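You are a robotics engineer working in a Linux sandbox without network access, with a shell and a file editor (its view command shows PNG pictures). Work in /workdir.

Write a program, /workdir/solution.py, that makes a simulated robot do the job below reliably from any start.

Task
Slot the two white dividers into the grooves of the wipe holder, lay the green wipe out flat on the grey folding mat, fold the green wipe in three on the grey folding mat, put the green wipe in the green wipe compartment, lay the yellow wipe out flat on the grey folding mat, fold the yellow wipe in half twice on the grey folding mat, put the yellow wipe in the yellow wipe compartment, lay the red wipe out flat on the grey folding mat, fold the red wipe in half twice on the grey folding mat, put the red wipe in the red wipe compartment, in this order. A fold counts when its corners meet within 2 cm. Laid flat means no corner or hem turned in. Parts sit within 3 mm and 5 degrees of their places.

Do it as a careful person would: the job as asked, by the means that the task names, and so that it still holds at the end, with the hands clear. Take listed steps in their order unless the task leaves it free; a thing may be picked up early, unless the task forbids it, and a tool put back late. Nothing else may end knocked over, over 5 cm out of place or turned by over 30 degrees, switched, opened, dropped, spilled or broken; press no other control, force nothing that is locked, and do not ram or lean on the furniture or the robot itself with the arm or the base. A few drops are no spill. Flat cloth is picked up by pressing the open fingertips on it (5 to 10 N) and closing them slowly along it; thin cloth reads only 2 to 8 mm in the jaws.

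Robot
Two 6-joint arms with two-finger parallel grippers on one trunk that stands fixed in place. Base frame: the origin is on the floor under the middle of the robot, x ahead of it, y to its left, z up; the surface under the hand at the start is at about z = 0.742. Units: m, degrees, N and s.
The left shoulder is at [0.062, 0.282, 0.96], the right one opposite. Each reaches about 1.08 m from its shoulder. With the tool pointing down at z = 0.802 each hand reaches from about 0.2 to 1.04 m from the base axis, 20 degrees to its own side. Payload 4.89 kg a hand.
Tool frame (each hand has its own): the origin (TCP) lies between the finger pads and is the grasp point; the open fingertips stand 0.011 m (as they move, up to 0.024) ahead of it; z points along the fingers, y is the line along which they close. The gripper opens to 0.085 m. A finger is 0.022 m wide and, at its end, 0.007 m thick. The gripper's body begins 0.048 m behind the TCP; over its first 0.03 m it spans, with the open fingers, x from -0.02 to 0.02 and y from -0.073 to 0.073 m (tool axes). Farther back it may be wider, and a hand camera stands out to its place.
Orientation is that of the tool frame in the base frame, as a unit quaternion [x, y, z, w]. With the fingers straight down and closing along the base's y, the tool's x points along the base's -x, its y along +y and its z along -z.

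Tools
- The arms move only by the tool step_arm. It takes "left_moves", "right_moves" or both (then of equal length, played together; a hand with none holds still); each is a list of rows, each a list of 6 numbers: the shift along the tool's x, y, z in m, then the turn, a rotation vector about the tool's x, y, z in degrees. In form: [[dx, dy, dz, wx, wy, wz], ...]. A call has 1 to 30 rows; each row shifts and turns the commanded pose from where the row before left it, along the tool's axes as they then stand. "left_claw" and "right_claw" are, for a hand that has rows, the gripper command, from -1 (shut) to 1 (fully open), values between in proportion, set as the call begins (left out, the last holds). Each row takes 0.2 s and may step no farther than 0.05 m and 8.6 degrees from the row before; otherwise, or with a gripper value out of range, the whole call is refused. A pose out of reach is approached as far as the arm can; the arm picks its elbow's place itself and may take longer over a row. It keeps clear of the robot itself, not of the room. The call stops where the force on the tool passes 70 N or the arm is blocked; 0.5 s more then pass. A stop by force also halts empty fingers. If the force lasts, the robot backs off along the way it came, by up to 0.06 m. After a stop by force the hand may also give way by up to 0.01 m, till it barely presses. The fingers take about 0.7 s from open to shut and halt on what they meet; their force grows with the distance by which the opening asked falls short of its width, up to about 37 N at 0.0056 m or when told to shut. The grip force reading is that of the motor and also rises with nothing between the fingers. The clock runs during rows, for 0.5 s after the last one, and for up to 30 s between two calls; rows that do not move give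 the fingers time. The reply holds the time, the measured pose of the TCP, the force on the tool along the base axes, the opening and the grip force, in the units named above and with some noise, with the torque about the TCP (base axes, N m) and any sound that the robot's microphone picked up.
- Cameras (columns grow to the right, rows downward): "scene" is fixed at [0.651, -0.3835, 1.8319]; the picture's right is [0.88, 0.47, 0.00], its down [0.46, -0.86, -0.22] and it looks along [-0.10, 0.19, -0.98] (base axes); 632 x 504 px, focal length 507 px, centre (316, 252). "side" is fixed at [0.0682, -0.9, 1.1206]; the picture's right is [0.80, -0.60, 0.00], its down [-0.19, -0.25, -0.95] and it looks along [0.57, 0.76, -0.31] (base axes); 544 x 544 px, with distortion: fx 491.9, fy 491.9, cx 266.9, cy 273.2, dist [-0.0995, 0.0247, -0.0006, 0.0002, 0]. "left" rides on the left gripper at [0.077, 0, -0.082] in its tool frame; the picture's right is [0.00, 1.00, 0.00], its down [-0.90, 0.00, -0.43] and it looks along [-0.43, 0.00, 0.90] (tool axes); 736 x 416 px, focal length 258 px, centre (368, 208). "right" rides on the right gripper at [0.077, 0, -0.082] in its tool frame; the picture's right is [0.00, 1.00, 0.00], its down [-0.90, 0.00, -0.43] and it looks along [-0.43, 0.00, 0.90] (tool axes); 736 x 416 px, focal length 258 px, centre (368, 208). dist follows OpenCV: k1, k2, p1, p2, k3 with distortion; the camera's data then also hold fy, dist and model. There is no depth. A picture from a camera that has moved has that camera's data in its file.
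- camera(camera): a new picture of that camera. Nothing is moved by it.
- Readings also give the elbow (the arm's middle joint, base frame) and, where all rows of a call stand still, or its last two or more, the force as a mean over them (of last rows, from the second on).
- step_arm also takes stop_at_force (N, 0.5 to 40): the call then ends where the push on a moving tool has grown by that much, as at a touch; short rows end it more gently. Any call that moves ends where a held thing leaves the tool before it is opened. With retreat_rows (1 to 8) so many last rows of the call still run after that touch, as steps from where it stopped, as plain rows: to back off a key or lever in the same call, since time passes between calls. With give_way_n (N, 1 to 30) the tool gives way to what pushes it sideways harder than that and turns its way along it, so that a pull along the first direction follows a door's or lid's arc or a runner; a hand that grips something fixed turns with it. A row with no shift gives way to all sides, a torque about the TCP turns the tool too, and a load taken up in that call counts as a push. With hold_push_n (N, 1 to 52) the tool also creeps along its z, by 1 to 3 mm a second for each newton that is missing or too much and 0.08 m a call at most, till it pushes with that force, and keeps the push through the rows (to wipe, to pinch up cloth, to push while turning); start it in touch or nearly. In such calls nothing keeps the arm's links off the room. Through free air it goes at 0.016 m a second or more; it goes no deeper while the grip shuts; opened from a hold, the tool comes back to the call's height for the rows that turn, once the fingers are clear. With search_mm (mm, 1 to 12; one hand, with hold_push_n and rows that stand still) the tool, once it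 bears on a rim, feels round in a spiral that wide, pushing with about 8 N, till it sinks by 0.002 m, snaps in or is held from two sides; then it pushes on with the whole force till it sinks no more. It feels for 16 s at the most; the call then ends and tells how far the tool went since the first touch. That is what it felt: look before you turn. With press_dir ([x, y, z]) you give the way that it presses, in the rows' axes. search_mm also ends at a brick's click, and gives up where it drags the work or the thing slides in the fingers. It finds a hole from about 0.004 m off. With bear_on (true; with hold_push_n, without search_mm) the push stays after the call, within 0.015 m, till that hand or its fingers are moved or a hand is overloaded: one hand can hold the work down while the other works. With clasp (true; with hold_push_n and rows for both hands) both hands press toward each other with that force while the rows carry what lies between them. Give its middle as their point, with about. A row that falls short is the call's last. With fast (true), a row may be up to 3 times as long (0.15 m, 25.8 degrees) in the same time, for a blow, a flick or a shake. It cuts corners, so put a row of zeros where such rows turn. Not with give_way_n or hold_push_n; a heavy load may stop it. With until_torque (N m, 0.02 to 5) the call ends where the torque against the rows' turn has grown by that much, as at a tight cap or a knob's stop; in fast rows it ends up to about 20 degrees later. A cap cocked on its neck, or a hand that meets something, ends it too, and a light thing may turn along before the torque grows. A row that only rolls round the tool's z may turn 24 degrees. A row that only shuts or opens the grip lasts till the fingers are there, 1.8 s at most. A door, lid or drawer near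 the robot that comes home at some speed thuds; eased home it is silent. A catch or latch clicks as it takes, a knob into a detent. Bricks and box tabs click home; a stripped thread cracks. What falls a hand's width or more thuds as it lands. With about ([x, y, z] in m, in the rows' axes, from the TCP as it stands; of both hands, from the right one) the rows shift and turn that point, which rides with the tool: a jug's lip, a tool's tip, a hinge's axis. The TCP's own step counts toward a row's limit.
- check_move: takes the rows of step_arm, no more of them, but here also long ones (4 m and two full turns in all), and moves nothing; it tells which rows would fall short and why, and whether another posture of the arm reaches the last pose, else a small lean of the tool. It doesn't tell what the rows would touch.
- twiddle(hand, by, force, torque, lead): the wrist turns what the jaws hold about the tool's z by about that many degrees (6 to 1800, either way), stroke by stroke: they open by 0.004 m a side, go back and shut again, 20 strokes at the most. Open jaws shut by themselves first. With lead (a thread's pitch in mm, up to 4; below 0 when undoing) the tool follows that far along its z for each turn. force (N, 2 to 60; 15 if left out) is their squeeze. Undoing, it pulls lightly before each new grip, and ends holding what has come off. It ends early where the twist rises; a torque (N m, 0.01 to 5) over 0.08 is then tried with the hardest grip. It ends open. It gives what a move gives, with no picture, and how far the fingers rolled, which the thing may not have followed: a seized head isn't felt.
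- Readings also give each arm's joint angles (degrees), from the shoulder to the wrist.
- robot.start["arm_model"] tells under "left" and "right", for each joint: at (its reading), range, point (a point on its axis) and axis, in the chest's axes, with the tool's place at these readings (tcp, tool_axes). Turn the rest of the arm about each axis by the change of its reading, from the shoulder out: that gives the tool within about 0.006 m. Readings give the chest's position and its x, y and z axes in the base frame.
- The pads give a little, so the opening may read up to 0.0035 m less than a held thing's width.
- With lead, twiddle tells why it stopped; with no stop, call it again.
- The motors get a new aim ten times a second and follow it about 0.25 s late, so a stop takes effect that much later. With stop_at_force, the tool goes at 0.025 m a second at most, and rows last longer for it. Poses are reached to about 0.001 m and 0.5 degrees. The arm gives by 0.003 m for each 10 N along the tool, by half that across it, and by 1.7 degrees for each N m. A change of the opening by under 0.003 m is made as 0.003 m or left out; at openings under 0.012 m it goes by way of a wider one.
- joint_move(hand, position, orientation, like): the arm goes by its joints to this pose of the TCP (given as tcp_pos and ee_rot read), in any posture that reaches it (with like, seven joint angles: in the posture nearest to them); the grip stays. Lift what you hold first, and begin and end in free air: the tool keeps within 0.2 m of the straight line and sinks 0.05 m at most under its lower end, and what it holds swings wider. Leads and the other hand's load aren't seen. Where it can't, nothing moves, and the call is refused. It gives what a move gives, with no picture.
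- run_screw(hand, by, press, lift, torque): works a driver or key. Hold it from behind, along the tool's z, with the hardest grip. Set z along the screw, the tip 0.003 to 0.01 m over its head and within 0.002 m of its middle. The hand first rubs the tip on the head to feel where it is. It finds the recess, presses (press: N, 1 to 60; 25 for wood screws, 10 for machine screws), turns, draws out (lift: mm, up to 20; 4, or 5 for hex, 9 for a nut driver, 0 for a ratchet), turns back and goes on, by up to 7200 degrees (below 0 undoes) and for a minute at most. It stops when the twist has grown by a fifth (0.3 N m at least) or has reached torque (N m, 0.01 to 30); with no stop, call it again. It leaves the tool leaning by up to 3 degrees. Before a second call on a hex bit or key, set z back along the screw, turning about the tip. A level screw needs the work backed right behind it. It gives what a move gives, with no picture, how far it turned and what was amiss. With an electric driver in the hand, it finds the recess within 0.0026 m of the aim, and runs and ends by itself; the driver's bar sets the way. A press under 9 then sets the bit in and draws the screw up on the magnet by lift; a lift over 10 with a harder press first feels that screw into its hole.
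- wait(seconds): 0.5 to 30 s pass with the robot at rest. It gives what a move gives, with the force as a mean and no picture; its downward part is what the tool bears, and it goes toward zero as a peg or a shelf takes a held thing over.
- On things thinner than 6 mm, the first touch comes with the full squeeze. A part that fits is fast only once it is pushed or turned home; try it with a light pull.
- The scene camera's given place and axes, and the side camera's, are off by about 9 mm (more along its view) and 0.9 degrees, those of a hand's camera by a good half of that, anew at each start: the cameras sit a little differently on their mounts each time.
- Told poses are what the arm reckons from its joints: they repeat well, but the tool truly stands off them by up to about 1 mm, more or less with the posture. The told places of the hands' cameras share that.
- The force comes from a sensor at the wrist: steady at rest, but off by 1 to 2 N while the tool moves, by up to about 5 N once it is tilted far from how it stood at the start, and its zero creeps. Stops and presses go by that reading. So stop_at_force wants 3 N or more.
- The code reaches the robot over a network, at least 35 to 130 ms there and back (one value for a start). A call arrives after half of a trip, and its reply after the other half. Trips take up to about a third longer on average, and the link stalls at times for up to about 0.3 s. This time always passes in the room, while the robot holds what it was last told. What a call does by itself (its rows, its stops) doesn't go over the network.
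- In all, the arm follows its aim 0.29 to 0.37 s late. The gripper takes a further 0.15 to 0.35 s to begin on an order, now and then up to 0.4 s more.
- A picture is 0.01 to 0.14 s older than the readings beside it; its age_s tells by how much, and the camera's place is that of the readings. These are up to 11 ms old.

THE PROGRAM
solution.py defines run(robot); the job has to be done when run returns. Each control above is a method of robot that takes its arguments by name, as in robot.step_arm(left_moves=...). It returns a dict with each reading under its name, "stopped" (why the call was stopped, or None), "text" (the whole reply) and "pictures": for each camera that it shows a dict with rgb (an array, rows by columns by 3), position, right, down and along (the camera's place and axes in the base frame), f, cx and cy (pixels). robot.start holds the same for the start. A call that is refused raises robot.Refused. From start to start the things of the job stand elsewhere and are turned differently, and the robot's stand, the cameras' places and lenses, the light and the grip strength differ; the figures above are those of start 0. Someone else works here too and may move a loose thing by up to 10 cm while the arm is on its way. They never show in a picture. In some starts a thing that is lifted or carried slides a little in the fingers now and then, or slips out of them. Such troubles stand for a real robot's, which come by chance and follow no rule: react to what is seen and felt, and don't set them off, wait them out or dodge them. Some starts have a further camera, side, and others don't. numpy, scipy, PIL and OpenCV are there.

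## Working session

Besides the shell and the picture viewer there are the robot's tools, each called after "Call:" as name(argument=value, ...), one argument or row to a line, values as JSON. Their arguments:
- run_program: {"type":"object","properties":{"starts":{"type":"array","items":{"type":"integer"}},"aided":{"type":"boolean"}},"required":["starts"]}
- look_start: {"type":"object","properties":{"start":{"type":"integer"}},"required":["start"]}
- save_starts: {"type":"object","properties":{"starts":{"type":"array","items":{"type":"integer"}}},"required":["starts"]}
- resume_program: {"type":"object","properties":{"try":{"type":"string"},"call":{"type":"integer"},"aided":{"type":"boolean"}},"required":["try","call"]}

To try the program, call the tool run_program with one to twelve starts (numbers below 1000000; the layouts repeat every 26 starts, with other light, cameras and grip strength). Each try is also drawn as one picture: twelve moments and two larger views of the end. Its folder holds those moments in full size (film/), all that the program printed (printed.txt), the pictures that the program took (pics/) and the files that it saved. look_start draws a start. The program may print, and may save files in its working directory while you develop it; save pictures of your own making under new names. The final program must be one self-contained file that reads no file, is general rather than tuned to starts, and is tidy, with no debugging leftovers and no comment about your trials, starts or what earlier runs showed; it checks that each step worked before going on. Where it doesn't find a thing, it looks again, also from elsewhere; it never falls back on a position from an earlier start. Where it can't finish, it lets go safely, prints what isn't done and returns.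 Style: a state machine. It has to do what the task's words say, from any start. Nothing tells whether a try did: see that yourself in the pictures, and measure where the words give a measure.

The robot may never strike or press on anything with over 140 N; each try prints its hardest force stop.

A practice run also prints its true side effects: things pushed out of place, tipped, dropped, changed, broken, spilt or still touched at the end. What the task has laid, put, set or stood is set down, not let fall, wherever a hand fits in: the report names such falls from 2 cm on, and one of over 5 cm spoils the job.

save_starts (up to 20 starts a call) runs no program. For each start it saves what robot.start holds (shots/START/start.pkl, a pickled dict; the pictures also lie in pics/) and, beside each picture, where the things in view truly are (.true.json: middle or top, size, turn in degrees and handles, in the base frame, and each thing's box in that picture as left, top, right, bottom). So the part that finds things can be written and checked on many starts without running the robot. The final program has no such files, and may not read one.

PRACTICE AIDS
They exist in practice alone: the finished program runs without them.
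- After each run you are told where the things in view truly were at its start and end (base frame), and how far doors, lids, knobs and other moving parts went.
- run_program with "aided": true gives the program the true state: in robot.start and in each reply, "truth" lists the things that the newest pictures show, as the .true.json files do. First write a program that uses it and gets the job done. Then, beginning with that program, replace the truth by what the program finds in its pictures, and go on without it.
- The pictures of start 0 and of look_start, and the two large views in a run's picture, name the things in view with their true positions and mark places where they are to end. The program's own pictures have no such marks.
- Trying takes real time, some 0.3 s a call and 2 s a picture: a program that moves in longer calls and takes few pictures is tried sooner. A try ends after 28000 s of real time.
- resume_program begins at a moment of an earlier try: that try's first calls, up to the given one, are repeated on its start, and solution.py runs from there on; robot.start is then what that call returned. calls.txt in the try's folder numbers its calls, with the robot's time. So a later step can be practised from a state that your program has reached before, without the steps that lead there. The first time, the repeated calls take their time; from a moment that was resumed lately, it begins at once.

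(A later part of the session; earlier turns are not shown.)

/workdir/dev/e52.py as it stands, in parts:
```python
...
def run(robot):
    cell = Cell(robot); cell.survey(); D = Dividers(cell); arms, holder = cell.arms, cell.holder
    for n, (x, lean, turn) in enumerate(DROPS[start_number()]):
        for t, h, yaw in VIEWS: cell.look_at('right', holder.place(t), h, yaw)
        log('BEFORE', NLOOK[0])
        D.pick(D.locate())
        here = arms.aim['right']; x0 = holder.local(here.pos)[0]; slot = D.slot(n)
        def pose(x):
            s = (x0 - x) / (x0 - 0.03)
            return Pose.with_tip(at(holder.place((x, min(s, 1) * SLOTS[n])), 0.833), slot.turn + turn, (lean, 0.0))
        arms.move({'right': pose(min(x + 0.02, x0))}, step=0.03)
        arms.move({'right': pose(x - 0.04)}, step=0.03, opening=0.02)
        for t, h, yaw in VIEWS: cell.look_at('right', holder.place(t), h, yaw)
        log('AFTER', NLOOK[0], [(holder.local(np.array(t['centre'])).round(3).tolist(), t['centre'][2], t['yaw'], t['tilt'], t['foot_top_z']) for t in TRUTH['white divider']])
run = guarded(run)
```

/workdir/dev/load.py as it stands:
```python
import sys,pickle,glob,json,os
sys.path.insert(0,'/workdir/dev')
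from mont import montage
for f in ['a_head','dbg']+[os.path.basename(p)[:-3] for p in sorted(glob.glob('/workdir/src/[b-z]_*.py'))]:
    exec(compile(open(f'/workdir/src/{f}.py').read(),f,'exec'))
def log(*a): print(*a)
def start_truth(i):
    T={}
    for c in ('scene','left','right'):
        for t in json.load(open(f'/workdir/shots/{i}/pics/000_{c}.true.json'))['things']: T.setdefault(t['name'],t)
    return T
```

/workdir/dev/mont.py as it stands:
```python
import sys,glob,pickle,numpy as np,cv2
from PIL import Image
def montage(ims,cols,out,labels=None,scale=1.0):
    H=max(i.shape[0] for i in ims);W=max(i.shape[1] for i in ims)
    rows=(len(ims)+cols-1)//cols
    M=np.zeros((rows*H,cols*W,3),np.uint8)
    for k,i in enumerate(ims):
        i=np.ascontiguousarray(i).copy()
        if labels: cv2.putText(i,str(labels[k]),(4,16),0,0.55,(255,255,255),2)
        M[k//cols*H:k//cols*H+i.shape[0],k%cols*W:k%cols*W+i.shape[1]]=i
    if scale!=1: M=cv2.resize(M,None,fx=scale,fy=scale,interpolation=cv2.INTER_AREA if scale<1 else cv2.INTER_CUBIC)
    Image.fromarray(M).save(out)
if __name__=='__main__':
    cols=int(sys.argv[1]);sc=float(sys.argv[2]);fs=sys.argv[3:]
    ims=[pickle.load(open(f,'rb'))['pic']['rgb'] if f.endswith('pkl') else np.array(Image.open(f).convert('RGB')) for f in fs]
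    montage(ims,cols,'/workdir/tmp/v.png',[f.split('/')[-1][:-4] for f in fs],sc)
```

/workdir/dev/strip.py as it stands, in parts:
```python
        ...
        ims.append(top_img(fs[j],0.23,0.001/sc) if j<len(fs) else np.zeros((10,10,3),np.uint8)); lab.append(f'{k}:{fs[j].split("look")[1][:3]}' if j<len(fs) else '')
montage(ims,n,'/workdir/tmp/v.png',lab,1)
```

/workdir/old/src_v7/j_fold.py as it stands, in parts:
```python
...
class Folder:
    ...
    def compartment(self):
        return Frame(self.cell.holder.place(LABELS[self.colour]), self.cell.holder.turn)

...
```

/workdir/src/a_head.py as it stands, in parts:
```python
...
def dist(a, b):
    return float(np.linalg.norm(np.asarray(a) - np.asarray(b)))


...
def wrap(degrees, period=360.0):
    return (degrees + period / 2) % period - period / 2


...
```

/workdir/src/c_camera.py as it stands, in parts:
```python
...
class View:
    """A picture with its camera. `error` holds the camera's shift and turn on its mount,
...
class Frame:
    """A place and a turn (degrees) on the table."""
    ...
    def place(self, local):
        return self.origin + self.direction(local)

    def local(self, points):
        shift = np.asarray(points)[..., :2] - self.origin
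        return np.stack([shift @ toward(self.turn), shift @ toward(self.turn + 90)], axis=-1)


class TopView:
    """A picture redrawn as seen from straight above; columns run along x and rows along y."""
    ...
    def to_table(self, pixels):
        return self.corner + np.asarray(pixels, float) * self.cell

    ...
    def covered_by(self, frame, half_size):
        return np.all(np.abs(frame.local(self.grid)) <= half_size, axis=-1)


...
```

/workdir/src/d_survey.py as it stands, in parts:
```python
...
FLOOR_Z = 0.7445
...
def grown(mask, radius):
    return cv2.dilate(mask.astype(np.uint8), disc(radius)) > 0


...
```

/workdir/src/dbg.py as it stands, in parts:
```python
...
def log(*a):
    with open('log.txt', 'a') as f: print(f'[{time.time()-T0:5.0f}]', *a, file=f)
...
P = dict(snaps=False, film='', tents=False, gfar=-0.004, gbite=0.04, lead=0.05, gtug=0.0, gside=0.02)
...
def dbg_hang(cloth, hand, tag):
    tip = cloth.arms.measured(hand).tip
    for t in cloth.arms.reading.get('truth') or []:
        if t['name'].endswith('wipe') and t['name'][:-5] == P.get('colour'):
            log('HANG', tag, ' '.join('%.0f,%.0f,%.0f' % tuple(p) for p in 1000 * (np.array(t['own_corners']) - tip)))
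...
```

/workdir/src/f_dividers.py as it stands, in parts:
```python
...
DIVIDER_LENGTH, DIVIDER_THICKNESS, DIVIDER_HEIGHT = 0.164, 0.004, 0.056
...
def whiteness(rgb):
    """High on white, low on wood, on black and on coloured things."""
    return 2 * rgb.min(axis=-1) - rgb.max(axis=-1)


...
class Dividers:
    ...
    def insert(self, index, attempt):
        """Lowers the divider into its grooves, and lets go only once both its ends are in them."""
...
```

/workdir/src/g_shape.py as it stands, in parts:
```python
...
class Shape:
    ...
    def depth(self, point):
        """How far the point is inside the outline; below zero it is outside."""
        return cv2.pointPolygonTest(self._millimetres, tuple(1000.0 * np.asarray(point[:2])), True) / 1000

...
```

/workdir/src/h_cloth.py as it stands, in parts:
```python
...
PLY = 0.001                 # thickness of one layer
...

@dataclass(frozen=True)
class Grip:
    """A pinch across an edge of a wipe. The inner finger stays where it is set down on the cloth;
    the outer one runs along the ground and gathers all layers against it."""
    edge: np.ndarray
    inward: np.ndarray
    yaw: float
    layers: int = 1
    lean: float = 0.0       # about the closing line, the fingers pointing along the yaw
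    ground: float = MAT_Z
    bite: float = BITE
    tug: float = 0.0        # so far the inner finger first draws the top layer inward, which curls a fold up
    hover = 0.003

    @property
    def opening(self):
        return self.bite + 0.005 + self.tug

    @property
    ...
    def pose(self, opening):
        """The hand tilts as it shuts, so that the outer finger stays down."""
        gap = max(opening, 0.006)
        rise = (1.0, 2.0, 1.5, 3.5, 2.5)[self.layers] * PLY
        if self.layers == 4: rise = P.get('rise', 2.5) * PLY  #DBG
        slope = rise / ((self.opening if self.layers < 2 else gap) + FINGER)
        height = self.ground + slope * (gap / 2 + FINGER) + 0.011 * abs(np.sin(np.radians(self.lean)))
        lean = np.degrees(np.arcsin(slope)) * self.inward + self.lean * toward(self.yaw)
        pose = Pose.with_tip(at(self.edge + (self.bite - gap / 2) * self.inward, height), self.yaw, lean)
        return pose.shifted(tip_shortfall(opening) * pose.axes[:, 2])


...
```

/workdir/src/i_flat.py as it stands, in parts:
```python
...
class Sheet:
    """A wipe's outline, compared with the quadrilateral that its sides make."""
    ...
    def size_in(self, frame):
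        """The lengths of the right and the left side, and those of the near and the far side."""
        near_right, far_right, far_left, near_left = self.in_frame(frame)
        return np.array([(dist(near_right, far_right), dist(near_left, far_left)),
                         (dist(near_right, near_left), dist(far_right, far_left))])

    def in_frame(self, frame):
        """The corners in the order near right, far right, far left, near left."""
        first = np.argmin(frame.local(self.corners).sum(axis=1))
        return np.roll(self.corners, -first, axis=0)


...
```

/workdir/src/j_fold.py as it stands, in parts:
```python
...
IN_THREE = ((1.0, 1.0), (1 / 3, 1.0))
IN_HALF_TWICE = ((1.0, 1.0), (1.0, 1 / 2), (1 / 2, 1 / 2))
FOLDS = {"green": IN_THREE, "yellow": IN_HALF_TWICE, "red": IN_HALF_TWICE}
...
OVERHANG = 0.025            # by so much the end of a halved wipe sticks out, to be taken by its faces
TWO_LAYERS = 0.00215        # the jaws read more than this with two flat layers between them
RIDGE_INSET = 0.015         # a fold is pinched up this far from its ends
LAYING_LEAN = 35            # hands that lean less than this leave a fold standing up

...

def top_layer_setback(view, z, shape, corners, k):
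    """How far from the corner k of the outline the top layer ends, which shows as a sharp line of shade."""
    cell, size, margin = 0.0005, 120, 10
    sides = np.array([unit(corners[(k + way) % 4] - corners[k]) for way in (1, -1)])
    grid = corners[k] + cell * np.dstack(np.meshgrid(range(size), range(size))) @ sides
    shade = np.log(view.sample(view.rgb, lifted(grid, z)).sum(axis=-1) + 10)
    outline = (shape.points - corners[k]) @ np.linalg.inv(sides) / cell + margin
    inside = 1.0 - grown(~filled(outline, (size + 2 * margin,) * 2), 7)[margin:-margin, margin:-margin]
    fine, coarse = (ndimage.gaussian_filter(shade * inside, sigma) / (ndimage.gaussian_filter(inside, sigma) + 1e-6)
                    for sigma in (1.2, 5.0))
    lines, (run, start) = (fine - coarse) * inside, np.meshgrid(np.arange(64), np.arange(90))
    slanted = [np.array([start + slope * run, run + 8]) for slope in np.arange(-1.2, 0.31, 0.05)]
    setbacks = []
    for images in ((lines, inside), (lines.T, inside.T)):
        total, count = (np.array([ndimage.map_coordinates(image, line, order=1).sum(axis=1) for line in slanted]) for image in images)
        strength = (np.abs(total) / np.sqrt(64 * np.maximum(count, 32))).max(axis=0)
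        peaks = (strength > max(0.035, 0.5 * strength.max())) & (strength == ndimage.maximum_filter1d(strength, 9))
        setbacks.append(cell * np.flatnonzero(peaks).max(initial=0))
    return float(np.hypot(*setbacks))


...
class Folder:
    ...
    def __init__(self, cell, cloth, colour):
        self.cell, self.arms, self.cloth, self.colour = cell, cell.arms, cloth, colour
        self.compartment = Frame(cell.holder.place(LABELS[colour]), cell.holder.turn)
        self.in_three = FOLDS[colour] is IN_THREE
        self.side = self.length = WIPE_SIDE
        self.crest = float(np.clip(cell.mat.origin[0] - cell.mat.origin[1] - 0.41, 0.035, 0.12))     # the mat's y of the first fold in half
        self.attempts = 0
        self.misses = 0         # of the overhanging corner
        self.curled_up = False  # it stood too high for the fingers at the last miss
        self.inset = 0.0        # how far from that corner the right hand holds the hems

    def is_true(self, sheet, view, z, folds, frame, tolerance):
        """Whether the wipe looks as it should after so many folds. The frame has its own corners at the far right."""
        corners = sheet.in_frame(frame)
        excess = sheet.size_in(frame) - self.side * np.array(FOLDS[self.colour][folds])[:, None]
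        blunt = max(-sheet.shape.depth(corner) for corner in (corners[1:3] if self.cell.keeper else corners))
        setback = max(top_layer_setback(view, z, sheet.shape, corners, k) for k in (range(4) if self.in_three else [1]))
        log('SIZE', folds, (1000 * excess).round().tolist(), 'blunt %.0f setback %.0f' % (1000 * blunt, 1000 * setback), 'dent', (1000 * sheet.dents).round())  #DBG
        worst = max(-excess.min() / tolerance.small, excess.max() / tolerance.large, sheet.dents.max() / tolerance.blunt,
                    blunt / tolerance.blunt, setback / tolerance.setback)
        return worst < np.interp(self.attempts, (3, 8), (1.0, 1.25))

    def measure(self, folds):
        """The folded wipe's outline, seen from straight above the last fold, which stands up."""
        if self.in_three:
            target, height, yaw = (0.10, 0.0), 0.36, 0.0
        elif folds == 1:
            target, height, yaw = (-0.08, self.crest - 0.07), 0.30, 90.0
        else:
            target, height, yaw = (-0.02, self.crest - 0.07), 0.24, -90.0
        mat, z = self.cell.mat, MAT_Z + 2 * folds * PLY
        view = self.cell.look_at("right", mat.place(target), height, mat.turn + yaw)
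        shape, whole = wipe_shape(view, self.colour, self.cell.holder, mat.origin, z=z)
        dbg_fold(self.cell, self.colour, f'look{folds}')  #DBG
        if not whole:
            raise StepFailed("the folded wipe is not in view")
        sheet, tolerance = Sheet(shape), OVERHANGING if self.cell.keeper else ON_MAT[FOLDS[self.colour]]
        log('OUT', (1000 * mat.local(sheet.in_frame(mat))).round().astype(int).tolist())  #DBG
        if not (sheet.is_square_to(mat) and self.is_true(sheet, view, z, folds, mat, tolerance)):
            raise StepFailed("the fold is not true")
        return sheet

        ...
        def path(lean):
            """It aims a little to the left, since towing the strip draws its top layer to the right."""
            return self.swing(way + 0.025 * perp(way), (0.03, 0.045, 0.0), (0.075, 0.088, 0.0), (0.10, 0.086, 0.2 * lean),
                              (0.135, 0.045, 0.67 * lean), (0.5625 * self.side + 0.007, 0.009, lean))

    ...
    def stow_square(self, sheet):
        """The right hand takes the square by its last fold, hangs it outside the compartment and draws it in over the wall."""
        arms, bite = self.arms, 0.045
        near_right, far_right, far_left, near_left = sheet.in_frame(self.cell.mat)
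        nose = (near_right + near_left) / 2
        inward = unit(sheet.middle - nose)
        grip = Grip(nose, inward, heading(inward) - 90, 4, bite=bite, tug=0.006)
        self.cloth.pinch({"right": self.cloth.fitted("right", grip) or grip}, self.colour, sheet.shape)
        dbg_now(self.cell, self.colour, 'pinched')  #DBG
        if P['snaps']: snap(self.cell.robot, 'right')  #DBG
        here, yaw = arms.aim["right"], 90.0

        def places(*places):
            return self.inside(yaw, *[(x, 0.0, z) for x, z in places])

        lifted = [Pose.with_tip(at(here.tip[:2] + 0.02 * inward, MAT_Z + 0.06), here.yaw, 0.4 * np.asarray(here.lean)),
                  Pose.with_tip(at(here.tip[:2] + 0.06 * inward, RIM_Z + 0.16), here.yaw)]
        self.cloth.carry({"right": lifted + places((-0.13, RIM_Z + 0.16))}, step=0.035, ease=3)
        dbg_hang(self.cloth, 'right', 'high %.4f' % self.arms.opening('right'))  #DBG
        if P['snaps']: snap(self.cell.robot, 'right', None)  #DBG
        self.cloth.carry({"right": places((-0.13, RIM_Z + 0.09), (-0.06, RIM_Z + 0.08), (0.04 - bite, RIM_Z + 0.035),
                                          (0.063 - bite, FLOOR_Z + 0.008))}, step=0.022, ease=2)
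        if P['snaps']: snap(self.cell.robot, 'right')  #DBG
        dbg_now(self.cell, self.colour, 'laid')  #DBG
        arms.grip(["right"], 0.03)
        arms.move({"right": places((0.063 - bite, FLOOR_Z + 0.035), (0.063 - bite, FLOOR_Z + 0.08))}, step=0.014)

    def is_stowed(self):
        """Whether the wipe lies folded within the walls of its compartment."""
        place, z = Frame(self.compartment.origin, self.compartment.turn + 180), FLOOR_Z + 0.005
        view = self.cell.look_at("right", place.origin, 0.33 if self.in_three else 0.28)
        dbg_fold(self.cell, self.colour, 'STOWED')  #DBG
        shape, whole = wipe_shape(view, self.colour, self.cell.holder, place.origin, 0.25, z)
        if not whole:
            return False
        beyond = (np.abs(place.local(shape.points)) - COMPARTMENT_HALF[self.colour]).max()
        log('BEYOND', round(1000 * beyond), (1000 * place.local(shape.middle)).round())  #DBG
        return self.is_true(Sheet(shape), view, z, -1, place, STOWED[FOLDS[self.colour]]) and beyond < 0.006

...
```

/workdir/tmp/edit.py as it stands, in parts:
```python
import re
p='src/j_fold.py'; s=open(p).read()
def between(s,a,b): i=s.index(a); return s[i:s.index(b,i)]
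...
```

```bash
cd /workdir; python3 - <<'E'
import re
p='src/j_fold.py'; s=open(p).read()
old=s[s.index('@dataclass(frozen=True)\nclass Tolerance'):s.index('def top_layer_setback')]
new='''@dataclass(frozen=True)
class Tolerance:
    """By how much a folded wipe may be too small, too large, dented, short in its top layer, and blunt at each corner."""
    small: float
    large: float
    dent: float
    setback: float
    blunt: tuple


OVERHANGING = Tolerance(0.024, 0.012, 0.0095, 0.017, (np.inf, 0.0095, 0.0095, np.inf))
ON_MAT = {IN_HALF_TWICE: Tolerance(0.014, 0.0155, 0.0095, 0.016, (0.008, 0.0056, 0.008, 0.008)),
          IN_THREE: Tolerance(0.014, 0.018, 0.012, 0.026, (0.012,) * 4)}
STOWED = {IN_HALF_TWICE: Tolerance(0.020, 0.013, 0.010, 0.015, (0.010, 0.0085, 0.010, 0.010)),
          IN_THREE: Tolerance(0.040, 0.013, 0.0135, 0.042, (0.0135,) * 4)}


'''
s=s.replace(old,new)
s=s.replace('''TWO_LAYERS = 0.00215        # the jaws read more than this with two flat layers between them
''','''TWO_LAYERS = 0.00215        # the jaws read more than this with two flat layers between them
ALL_LAYERS = (0.005, 0.0085)    # and within this span with all four layers of a square doubled between them
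''')
s=s.replace('''        self.inset = 0.0        # how far from that corner the right hand holds the hems
''','''        self.inset = 0.0        # how far from that corner the right hand holds the hems
        self.carried_well = True
''')
old=s[s.index('    def is_true(self'):s.index('    def measure(self')]
new='''    def is_true(self, sheet, view, z, folds, frame, tolerance, leeway=1.0):
        """Whether the wipe looks as it should after so many folds. The frame has its own corners at the far right."""
        corners = sheet.in_frame(frame)
        excess = sheet.size_in(frame) - self.side * np.array(FOLDS[self.colour][folds])[:, None]
        blunt = -np.array([sheet.shape.depth(corner) for corner in corners])
        setback = max(top_layer_setback(view, z, sheet.shape, corners, k) for k in (range(4) if self.in_three else [1]))
        log('SIZE', folds, (1000 * excess).round().tolist(), 'blunt', (1000 * blunt).round(1), 'setback %.0f' % (1000 * setback), 'dent', (1000 * sheet.dents).round(), leeway)  #DBG
        worst = max(-excess.min() / tolerance.small, excess.max() / tolerance.large, sheet.dents.max() / tolerance.dent,
                    setback / tolerance.setback, *(blunt / tolerance.blunt))
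        return worst < np.interp(self.attempts, (3, 8), (leeway, 1.25))

'''
s=s.replace(old,new)
s=s.replace('''        dbg_hang(self.cloth, 'right', 'high %.4f' % self.arms.opening('right'))  #DBG
''','''        self.carried_well = ALL_LAYERS[0] <= arms.opening("right") <= ALL_LAYERS[1]
        dbg_hang(self.cloth, 'right', 'high %.4f' % self.arms.opening('right'))  #DBG
''')
s=s.replace('''        """Whether the wipe lies folded within the walls of its compartment."""''','''        """Whether the wipe lies folded within the walls of its compartment. After a doubtful hold it is judged more strictly."""''')
s=s.replace('''        return self.is_true(Sheet(shape), view, z, -1, place, STOWED[FOLDS[self.colour]]) and beyond < 0.006''','''        return beyond < 0.006 and self.is_true(Sheet(shape), view, z, -1, place, STOWED[FOLDS[self.colour]], 1.0 if self.carried_well else 0.6)''')
s=s.replace("""        if self.layers == 4: rise = P.get('rise', 2.5) * PLY  #DBG
""","")
open(p,'w').write(s)
p='src/h_cloth.py'; s=open(p).read()
s=s.replace("""        if self.layers == 4: rise = P.get('rise', 2.5) * PLY  #DBG
""","")
open(p,'w').write(s)
E
cat dev/feat.py; ls runs | tail -5; ls runs/*135* | head -30
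```

```text
"""features of all square looks -> tmp/feat.pkl"""
import sys,re,glob
sys.path.insert(0,'/workdir/dev')
from load import *
from multiprocessing import Pool
def items(runs):
    for run in runs:
        for d in sorted(glob.glob(f'runs/{run}_start*')):
            side=0.277; rep=0
            for l in open(d+'/log.txt'):
                m=re.search(r' look (\d+) (\w+)',l)
                if m: f=f'{d}/look{int(m.group(1)):03d}_{m.group(2)}.pkl'
                m=re.search(r'SHEET \[([^\]]*)\]',l)
                if m: side=np.mean([float(v) for v in m.group(1).split()])/1000
                m=re.search(r'TRUE (look2|STOWED) ([yr])',l)
                if m: yield f,m.group(1),{'y':'yellow','r':'red'}[m.group(2)],side,int(run)
def view_of(f):
    d=pickle.load(open(f,'rb')); p=d['pic']; p['rgb']=p['rgb'].astype(np.float32)*d['gains'].astype(np.float32)
    return View(d['name'],p,d['error']),d
def one(it):
    f,tag,colour,side,run=it
    try: v,d=view_of(f)
    except FileNotFoundError: return None
    holder,mat=Frame(*d['holder']),Frame(*d['mat'])
    if tag=='look2': frame,z,half=mat,MAT_Z+4*PLY,0.36
    else: frame,z,half=Frame(holder.place(LABELS[colour]),holder.turn+(0 if run==133 else 180)),FLOOR_Z+0.005,0.25
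    shape,whole=wipe_shape(v,colour,holder,frame.origin,half,z)
    if not whole: return None
    sheet=Sheet(shape); corners=sheet.in_frame(frame)
    c=np.array(d['truth'][colour+' wipe']['own_corners'])
    return dict(f=f,tag=tag,run=run,colour=colour,side=side,excess=1000*(sheet.size_in(frame)-side/2).ravel(),blunt=np.array([-1000*shape.depth(q) for q in corners]),
        setback=1000*top_layer_setback(v,z,shape,corners,1),dent=1000*sheet.dents.max(),true=1000*np.linalg.norm(c[:,None,:2]-c[None,:,:2],axis=-1).max(),
        rel=1000*(frame.local(c)-frame.local(corners[1])),cz=1000*(c[:,2]-z),corners=corners,z=z,frame=(frame.origin,frame.turn))
if __name__=='__main__':
    R=[r for r in Pool(2).map(one,list(items(sys.argv[1:]))) if r]
    pickle.dump(R,open('tmp/feat.pkl','wb'))
    for tag in ('look2','STOWED'):
        print(tag)
        for r in sorted((r for r in R if r['tag']==tag and (tag=='look2' or r['run']!=133)),key=lambda r:r['true']):
            i=lambda a:' '.join('%3.0f'%x for x in a)
            print(r['f'][5:-10].replace('start','').replace('/look','#').ljust(12),'%3.0f'%r['true'],'ex',i(r['excess']),'bl',i(r['blunt']),'sb%3.0f d%2.0f'%(r['setback'],r['dent']),'|',' '.join('%d,%d'%tuple(p) for p in r['rel'][np.argsort(r['cz'])]))
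135_start307
135_start308
135_start309
135_start310
135_start311
runs/135_start300:
calls.txt
film
film.png
log.txt
look001_scene.pkl
look002_left.pkl
look003_right.pkl
look004_left.pkl
look005_right.pkl
look006_left.pkl
look007_right.pkl
look008_right.pkl
look009_right.pkl
look010_right.pkl
look011_right.pkl
look012_right.pkl
look013_right.pkl
look014_right.pkl
look015_right.pkl
look016_right.pkl
look017_right.pkl
look018_right.pkl
look019_right.pkl
look020_right.pkl
look021_right.pkl
look022_scene.pkl
look023_right.pkl
look024_right.pkl
look025_right.pkl
```

```bash
cd /workdir; cat > dev/dr.py <<'E'
import sys,re,glob
sys.path.insert(0,'/workdir/dev')
from load import *
def view_of(f):
    d=pickle.load(open(f,'rb')); p=d['pic']; p['rgb']=p['rgb'].astype(np.float32)*d['gains'].astype(np.float32)
    return View(d['name'],p,d['error']),d
def drops(run=135):
    out=[]
    for d in sorted(glob.glob(f'/workdir/runs/{run}_start*')):
        L=open(d+'/log.txt').read()
        for b,a in zip(re.findall(r'BEFORE (\d+)',L),re.findall(r'AFTER (\d+)',L)):
            out.append((d,int(b),int(a)))
    return out
def looks(d,n): return [view_of(f'{d}/look{k:03d}_right.pkl') for k in (n-2,n-1,n)]
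if __name__=='__main__':
    D=drops(); print(len(D))
    ims=[]
    for d,b,a in D:
        v,dd=looks(d,a)[0]
        holder=Frame(*dd['holder'])
        print(d[-3:],b,a,[(holder.local(np.array(t['centre'])).round(3).tolist(), t['centre'][2], t['yaw'], t['tilt']) for t in dd['truth']['white divider']])
        im=np.clip(v.rgb,0,255).astype(np.uint8)[20:300,208:528].copy()
        cv2.putText(im,f'{d[-3:]}#{a}',(2,14),0,0.5,(255,0,255),1)
        ims.append(im)
    rows=[np.hstack(ims[k:k+6]) for k in range(0,len(ims)//6*6,6)]
    cv2.imwrite('/workdir/tmp/v.png',np.vstack(rows)[...,::-1])
    print(dd['truth']['white divider'][0])
E
python3 dev/dr.py
```

```text
24
300 10 15 [([0.148, 0.009], 0.766, -90.0, 23), ([0.223, 0.008], 0.78, -90.0, 0)]
300 18 27 [([0.148, 0.009], 0.766, -90.0, 23), ([0.102, -0.051], 0.746, -91.0, 90)]
301 10 15 [([0.153, 0.013], 0.768, -90.0, 0), ([0.221, 0.007], 0.78, -90.0, 0)]
301 18 23 [([0.043, -0.069], 0.746, -107.0, 90), ([0.221, 0.007], 0.78, -90.0, 0)]
302 10 15 [([0.144, 0.016], 0.768, -90.0, 0), ([0.223, 0.008], 0.78, -90.0, 0)]
302 18 23 [([0.144, 0.016], 0.768, -90.0, 0), ([0.035, -0.081], 0.772, -90.0, 0)]
303 10 15 [([0.1, 0.027], 0.746, -94.0, 90), ([0.221, 0.008], 0.78, -90.0, 0)]
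303 18 23 [([0.1, 0.027], 0.746, -94.0, 90), ([0.187, -0.007], 0.772, -88.0, 90)]
304 10 15 [([0.084, 0.038], 0.746, -90.0, 90), ([0.222, 0.009], 0.78, -90.0, 0)]
304 18 23 [([0.084, 0.038], 0.746, -90.0, 90), ([0.011, -0.085], 0.772, -90.0, 0)]
305 10 15 [([0.012, 0.051], 0.746, -51.0, 90), ([0.223, 0.009], 0.78, -90.0, 0)]
305 18 23 [([0.012, 0.051], 0.746, -51.0, 90), ([0.153, -0.03], 0.768, -90.0, 0)]
306 10 15 [([0.083, 0.056], 0.772, -90.0, 0), ([0.22, 0.008], 0.78, -90.0, 0)]
306 18 23 [([0.05, 0.056], 0.746, -91.0, 90), ([0.068, -0.036], 0.75, -91.0, 90)]
307 10 15 [([0.052, 0.06], 0.746, -72.0, 90), ([0.222, 0.007], 0.78, -90.0, 0)]
307 18 23 [([0.052, 0.06], 0.746, -72.0, 90), ([0.209, -0.007], 0.78, -90.0, 0)]
308 10 15 [([0.0, 0.086], 0.746, -38.0, 90), ([0.221, 0.008], 0.78, -90.0, 0)]
308 18 23 [([0.0, 0.086], 0.746, -38.0, 90), ([0.177, -0.018], 0.78, -90.0, 0)]
309 10 15 [([0.039, 0.086], 0.746, -91.0, 90), ([0.223, 0.009], 0.78, -90.0, 0)]
309 18 23 [([0.039, 0.086], 0.746, -91.0, 90), ([0.088, -0.061], 0.772, -90.0, 0)]
310 10 15 [([0.088, 0.04], 0.746, -89.0, 90), ([0.221, 0.008], 0.78, -90.0, 0)]
310 18 23 [([0.088, 0.04], 0.746, -89.0, 90), ([0.036, -0.071], 0.748, -95.0, 94)]
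311 10 15 [([0.079, 0.055], 0.746, -95.0, 90), ([0.223, 0.009], 0.78, -90.0, 0)]
311 18 23 [([0.079, 0.055], 0.746, -95.0, 90), ([0.179, -0.0], 0.78, -90.0, 0)]
{'name': 'white divider', 'centre': [0.701, -0.369, 0.746], 'size': [0.164, 0.004, 0.056], 'yaw': -95.0, 'tilt': 90, 'foot_top_z': [0.744, 0.748]}
```

View /workdir/tmp/v.png

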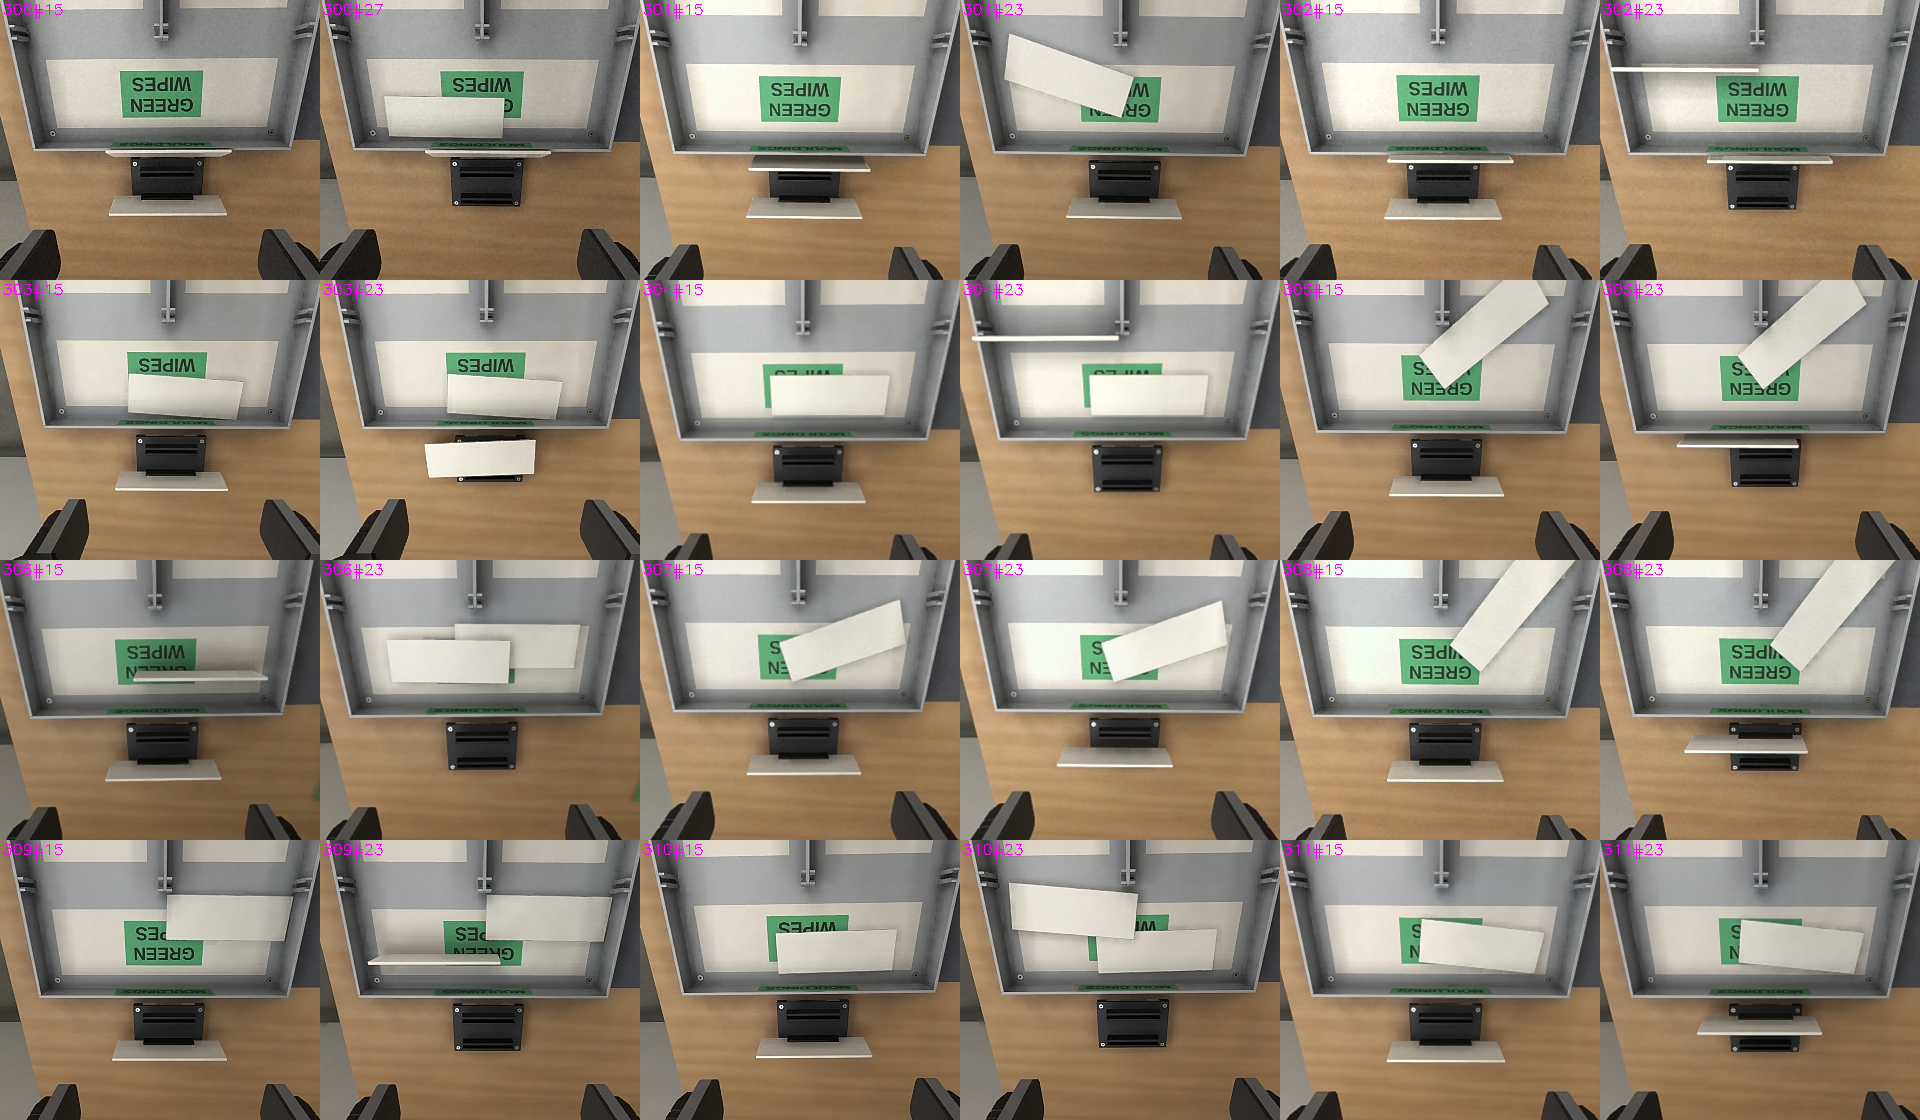

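```bash
cd /workdir; cat > dev/dr2.py <<'E'
from dr import *
D=drops()
sel=[0,2,5,9,12,19,11,7]
rows=[[],[],[]]
for k in sel:
    d,b,a=D[k]
    for j,(v,dd) in enumerate(looks(d,a)):
        holder=Frame(*dd['holder'])
        top=TopView(v,holder.place((0.09,0)),0.19,0.80,0.0016)
        rows[j].append(np.clip(top.rgb*top.seen[...,None],0,255).astype(np.uint8))
cv2.imwrite('/workdir/tmp/v.png',np.vstack([np.hstack(r) for r in rows])[...,::-1])
E
cd dev; python3 dr2.py
```

```text
(no output)
```

View /workdir/tmp/v.png

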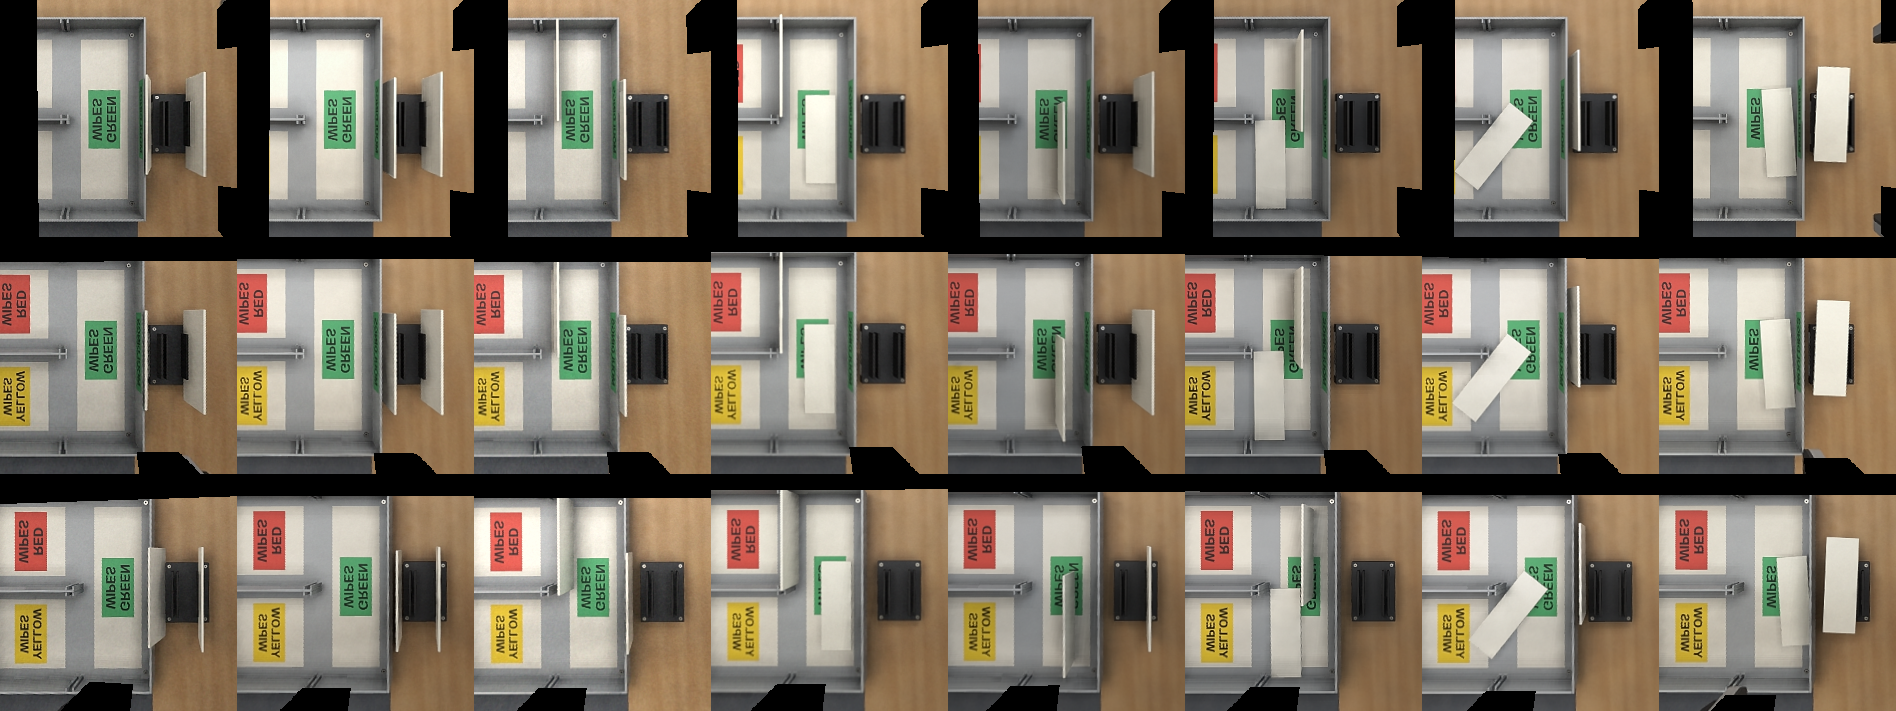

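```bash
cd /workdir; cat > dev/dr3.py <<'E'
from dr import *
from multiprocessing import Pool
def find_faces(view, middle, half, z, width, count=3, c=0.012, floor=0.7, sig=1.0):
    top = TopView(view, middle, half, z, 0.0012)
    white = whiteness(top.rgb)
    level = np.percentile(white[top.seen], 93)
    shade = ndimage.gaussian_filter(np.maximum(white / level, floor), sig)
    slope = np.array(np.gradient(shade)) * ~grown(~top.seen, 4)
    slope /= np.sqrt((slope ** 2).sum(axis=0) + c ** 2)
    bulge = -(np.gradient(slope[0], axis=0) + np.gradient(slope[1], axis=1)).astype(np.float32)
    size = np.array([DIVIDER_LENGTH, width]) / top.cell
    offsets = np.dstack(np.meshgrid(*[np.arange(-74, 75)] * 2))
    turns = np.arange(0.0, 180.0, 1.5)
    scores = np.array([cv2.filter2D(bulge, -1, np.clip(0.5 - (np.abs(Frame(np.zeros(2), t).local(offsets)) - size / 2).max(axis=-1), 0, 1), borderType=cv2.BORDER_CONSTANT) for t in turns]) / (2 * size.sum())
    best, turn = scores.max(axis=0), turns[scores.argmax(axis=0)]
    out=[]
    for _ in range(count):
        _, peak, _, place = cv2.minMaxLoc(best)
        f = Frame(top.to_table(place), turn[place[::-1]])
        out.append((peak, f))
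        best[top.covered_by(f, (0.12, width/2+0.01))] = 0
    return out
def one(k):
    d,b,a=drops()[k]; s=''
    for j,(v,dd) in enumerate(looks(d,a)):
        if j==2: continue
        holder=Frame(*dd['holder']); T=dd['truth']['white divider']
        s+=f"{d[-3:]}#{a} v{j} "+' '.join('%s%.0f'%('L' if t['tilt']>60 else 'S',1000*holder.local(np.array(t['centre']))[0]) for t in T).ljust(10)
        for tag,z,w in (('L',FLOOR_Z+0.004,0.056),('S',0.80,0.005)):
            s+=' | '+tag
            for p,f in find_faces(v,holder.place((0.07,0)),0.26,z,w):
                e=[(dist(f.origin,t['centre'][:2]),abs(wrap(f.turn-t['yaw'],180))) for t in T if (t['tilt']>60)==(tag=='L')]
                e=min(e) if e else (1,0)
                s+=' %.2f'%p+('(%.0f,%.0f)'%(1000*e[0],e[1]) if e[0]<0.03 else '[%.0f,%.0f]'%tuple(1000*holder.local(f.origin)))
        s+='\n'
    return s
if __name__=='__main__':
    cv2.setNumThreads(1)
    print(''.join(Pool(2).map(one,range(24))))
E
cd dev; time python3 dr3.py
```

```text
300#15 v0 S148 S223  | L 0.50[55,-66] 0.48[55,68] 0.39[122,-108] | S 0.97(4,0) 0.95(14,0) 0.94[45,-162]
300#15 v1 S148 S223  | L 0.54[128,8] 0.54[21,-122] 0.50[-33,-74] | S 0.98(4,0) 0.96(15,0) 0.92[-86,-5]
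300#27 v0 S148 L102  | L 0.81(1,1) 0.51[55,66] 0.50[55,-67] | S 0.95(14,0) 0.92[45,-162] 0.88[46,161]
300#27 v1 S148 L102  | L 0.77(1,1) 0.51[55,66] 0.50[25,-121] | S 0.95(15,0) 0.92[-86,-5] 0.90[-167,-60]
301#15 v0 S153 S221  | L 0.48[55,-67] 0.45[55,66] 0.43[121,-109] | S 0.97(2,0) 0.97(5,0) 0.92[44,-162]
301#15 v1 S153 S221  | L 0.54[24,-121] 0.50[-32,-73] 0.48[55,-67] | S 0.97(6,0) 0.97(2,0) 0.94[-76,-4]
301#23 v0 L43 S221   | L 0.94(1,1) 0.47[86,-67] 0.43[55,66] | S 0.95(5,0) 0.90[129,-80] 0.88[40,-162]
301#23 v1 L43 S221   | L 0.93(1,1) 0.52[-33,-73] 0.48[-72,-50] | S 0.96(5,0) 0.93[-86,-4] 0.92[-167,-73]
302#15 v0 S144 S223  | L 0.48[86,-67] 0.46[31,-121] 0.46[54,66] | S 0.96(4,0) 0.94(3,0) 0.90[45,-162]
302#15 v1 S144 S223  | L 0.50[24,-121] 0.49[-31,-73] 0.48[-125,-74] | S 0.97(5,0) 0.94(3,0) 0.92[-86,-4]
302#23 v0 S144 S35   | L 0.59[86,-66] 0.45[87,68] 0.44[9,-108] | S 0.98(3,0) 0.95(3,0) 0.89[50,-161]
302#23 v1 S144 S35   | L 0.66[-30,-73] 0.58[86,-68] 0.52[-71,-122] | S 0.96(3,0) 0.94[-86,-4] 0.94[-166,-62]
303#15 v0 L100 S221  | L 0.74(2,0) 0.48[55,-67] 0.44[55,65] | S 0.97(4,0) 0.94[130,-57] 0.92[44,-163]
303#15 v1 L100 S221  | L 0.75(2,0) 0.53[23,-122] 0.50[55,-67] | S 0.97(6,0) 0.94[-76,-5] 0.91[-166,-71]
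303#23 v0 L100 L187  | L 0.71(2,0) 0.70(14,0) 0.48[55,-67] | S 0.93[130,-80] 0.90[45,-163] 0.83[41,160]
303#23 v1 L100 L187  | L 0.75(13,1) 0.71(3,0) 0.51[22,-122] | S 0.93[-81,-5] 0.88[-25,157] 0.88[-166,-69]
304#15 v0 L84 S222   | L 0.96(1,0) 0.53[24,-121] 0.39[-32,108] | S 0.96(5,0) 0.91[44,-162] 0.88[129,-80]
304#15 v1 L84 S222   | L 0.95(2,0) 0.54[24,-122] 0.49[-30,-73] | S 0.97(6,0) 0.94[-86,-6] 0.92[-166,-76]
304#23 v0 L84 S11    | L 0.97(1,0) 0.49[34,-108] 0.48[-33,-108] | S 0.98(1,0) 0.93[129,-80] 0.90[43,-162]
304#23 v1 L84 S11    | L 0.95(2,0) 0.51[-54,-73] 0.48[-125,-73] | S 0.95(1,0) 0.94[-86,-6] 0.91[-166,-79]
305#15 v0 L12 S223   | L 0.93(1,0) 0.49[32,-121] 0.48[55,-67] | S 0.97(3,0) 0.93[131,-81] 0.88[38,161]
305#15 v1 L12 S223   | L 0.96(1,0) 0.53[23,-122] 0.50[54,-68] | S 0.96(3,0) 0.94[-81,-5] 0.92[129,-69]
305#23 v0 L12 S153   | L 0.93(1,0) 0.49[55,-67] 0.41[17,-121] | S 0.94(4,0) 0.91[41,-162] 0.89[131,-81]
305#23 v1 L12 S153   | L 0.96(1,0) 0.53[23,-121] 0.49[54,-68] | S 0.96(4,0) 0.93[-76,-5] 0.90[-167,-72]
306#15 v0 S83 S220   | L 0.67[121,107] 0.54[23,-122] 0.50[55,-68] | S 0.98(2,0) 0.96(7,0) 0.93[130,-80]
306#15 v1 S83 S220   | L 0.68[123,61] 0.55[23,-125] 0.52[-32,-74] | S 0.97(2,0) 0.97(8,0) 0.94[129,-61]
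306#23 v0 L50 L68    | L 0.96(3,1) 0.52[51,107] 0.50[24,-122] | S 0.93[130,-80] 0.89[41,-162] 0.84[37,161]
306#23 v1 L50 L68    | L 0.96(4,0) 0.52[53,113] 0.51[24,-122] | S 0.93[129,-66] 0.93[-86,-5] 0.87[-167,-72]
307#15 v0 L52 S222   | L 0.95(1,0) 0.50[55,-68] 0.41[16,-122] | S 0.96(5,0) 0.92[130,-81] 0.87[44,-163]
307#15 v1 L52 S222   | L 0.96(1,0) 0.54[24,-122] 0.50[55,-68] | S 0.97(6,0) 0.90[-166,-67] 0.89[-76,-4]
307#23 v0 L52 S209   | L 0.94(2,0) 0.52[55,-66] 0.41[16,-120] | S 0.97(5,0) 0.93[130,-80] 0.90[42,-162]
307#23 v1 L52 S209   | L 0.96(1,0) 0.53[24,-121] 0.49[55,-67] | S 0.97(6,0) 0.90[-166,-72] 0.89[-76,-4]
308#15 v0 L0 S221    | L 0.83(2,1) 0.48[55,-67] 0.42[122,-109] | S 0.96(7,0) 0.92[38,-162] 0.92[130,-80]
308#15 v1 L0 S221    | L 0.96(2,1) 0.55[24,-122] 0.50[54,-68] | S 0.97(7,0) 0.92[129,-74] 0.90[-77,-4]
308#23 v0 L0 S177    | L 0.83(2,1) 0.49[55,-67] 0.43[122,-109] | S 0.96(5,0) 0.93[41,-162] 0.92[130,-80]
308#23 v1 L0 S177    | L 0.95(2,1) 0.55[22,-122] 0.50[54,-68] | S 0.97(4,0) 0.90[-167,-71] 0.89[-77,-4]
309#15 v0 L39 S223   | L 0.91(1,1) 0.55[21,-121] 0.47[86,-67] | S 0.96(4,0) 0.90[130,-80] 0.89[32,161]
309#15 v1 L39 S223   | L 0.92(2,1) 0.56[-28,113] 0.53[23,-122] | S 0.97(4,0) 0.96[-77,-5] 0.92[129,-70]
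309#23 v0 L39 S88    | L 0.92(2,1) 0.80[122,-108] 0.53[121,14] | S 0.97(2,0) 0.93[130,-79] 0.91[34,161]
309#23 v1 L39 S88    | L 0.92(2,1) 0.71[123,-46] 0.59[-28,114] | S 0.98(1,0) 0.93[-86,-5] 0.92[129,-73]
310#15 v0 L88 S221   | L 0.94(2,0) 0.48[26,-121] 0.39[88,-82] | S 0.96(5,0) 0.91[130,-80] 0.89[45,-162]
310#15 v1 L88 S221   | L 0.92(3,0) 0.52[23,-122] 0.49[-55,-74] | S 0.97(5,0) 0.94[-80,-5] 0.92[-166,-64]
310#23 v0 L88 L36    | L 0.97(1,0) 0.81(1,0) 0.44[121,-108] | S 0.91[130,-80] 0.88[45,-162] 0.85[43,161]
310#23 v1 L88 L36    | L 0.97(1,0) 0.80(3,0) 0.63[-31,-74] | S 0.93[-76,-5] 0.90[-166,-65] 0.88[129,-67]
311#15 v0 L79 S223   | L 0.93(1,1) 0.51[55,-68] 0.43[122,-109] | S 0.95(5,0) 0.93[131,-80] 0.92[45,-163]
311#15 v1 L79 S223   | L 0.94(1,1) 0.53[24,-122] 0.50[55,-69] | S 0.97(6,0) 0.93[-76,-5] 0.93[131,-67]
311#23 v0 L79 S179   | L 0.95(0,1) 0.49[55,-68] 0.42[122,-109] | S 0.97(4,0) 0.93[131,-81] 0.90[45,-163]
311#23 v1 L79 S179   | L 0.93(1,1) 0.55[24,-122] 0.48[55,-68] | S 0.97(5,0) 0.93[131,-62] 0.91[-80,-5]

real	0m54.235s
user	1m30.773s
sys	0m13.837s
```

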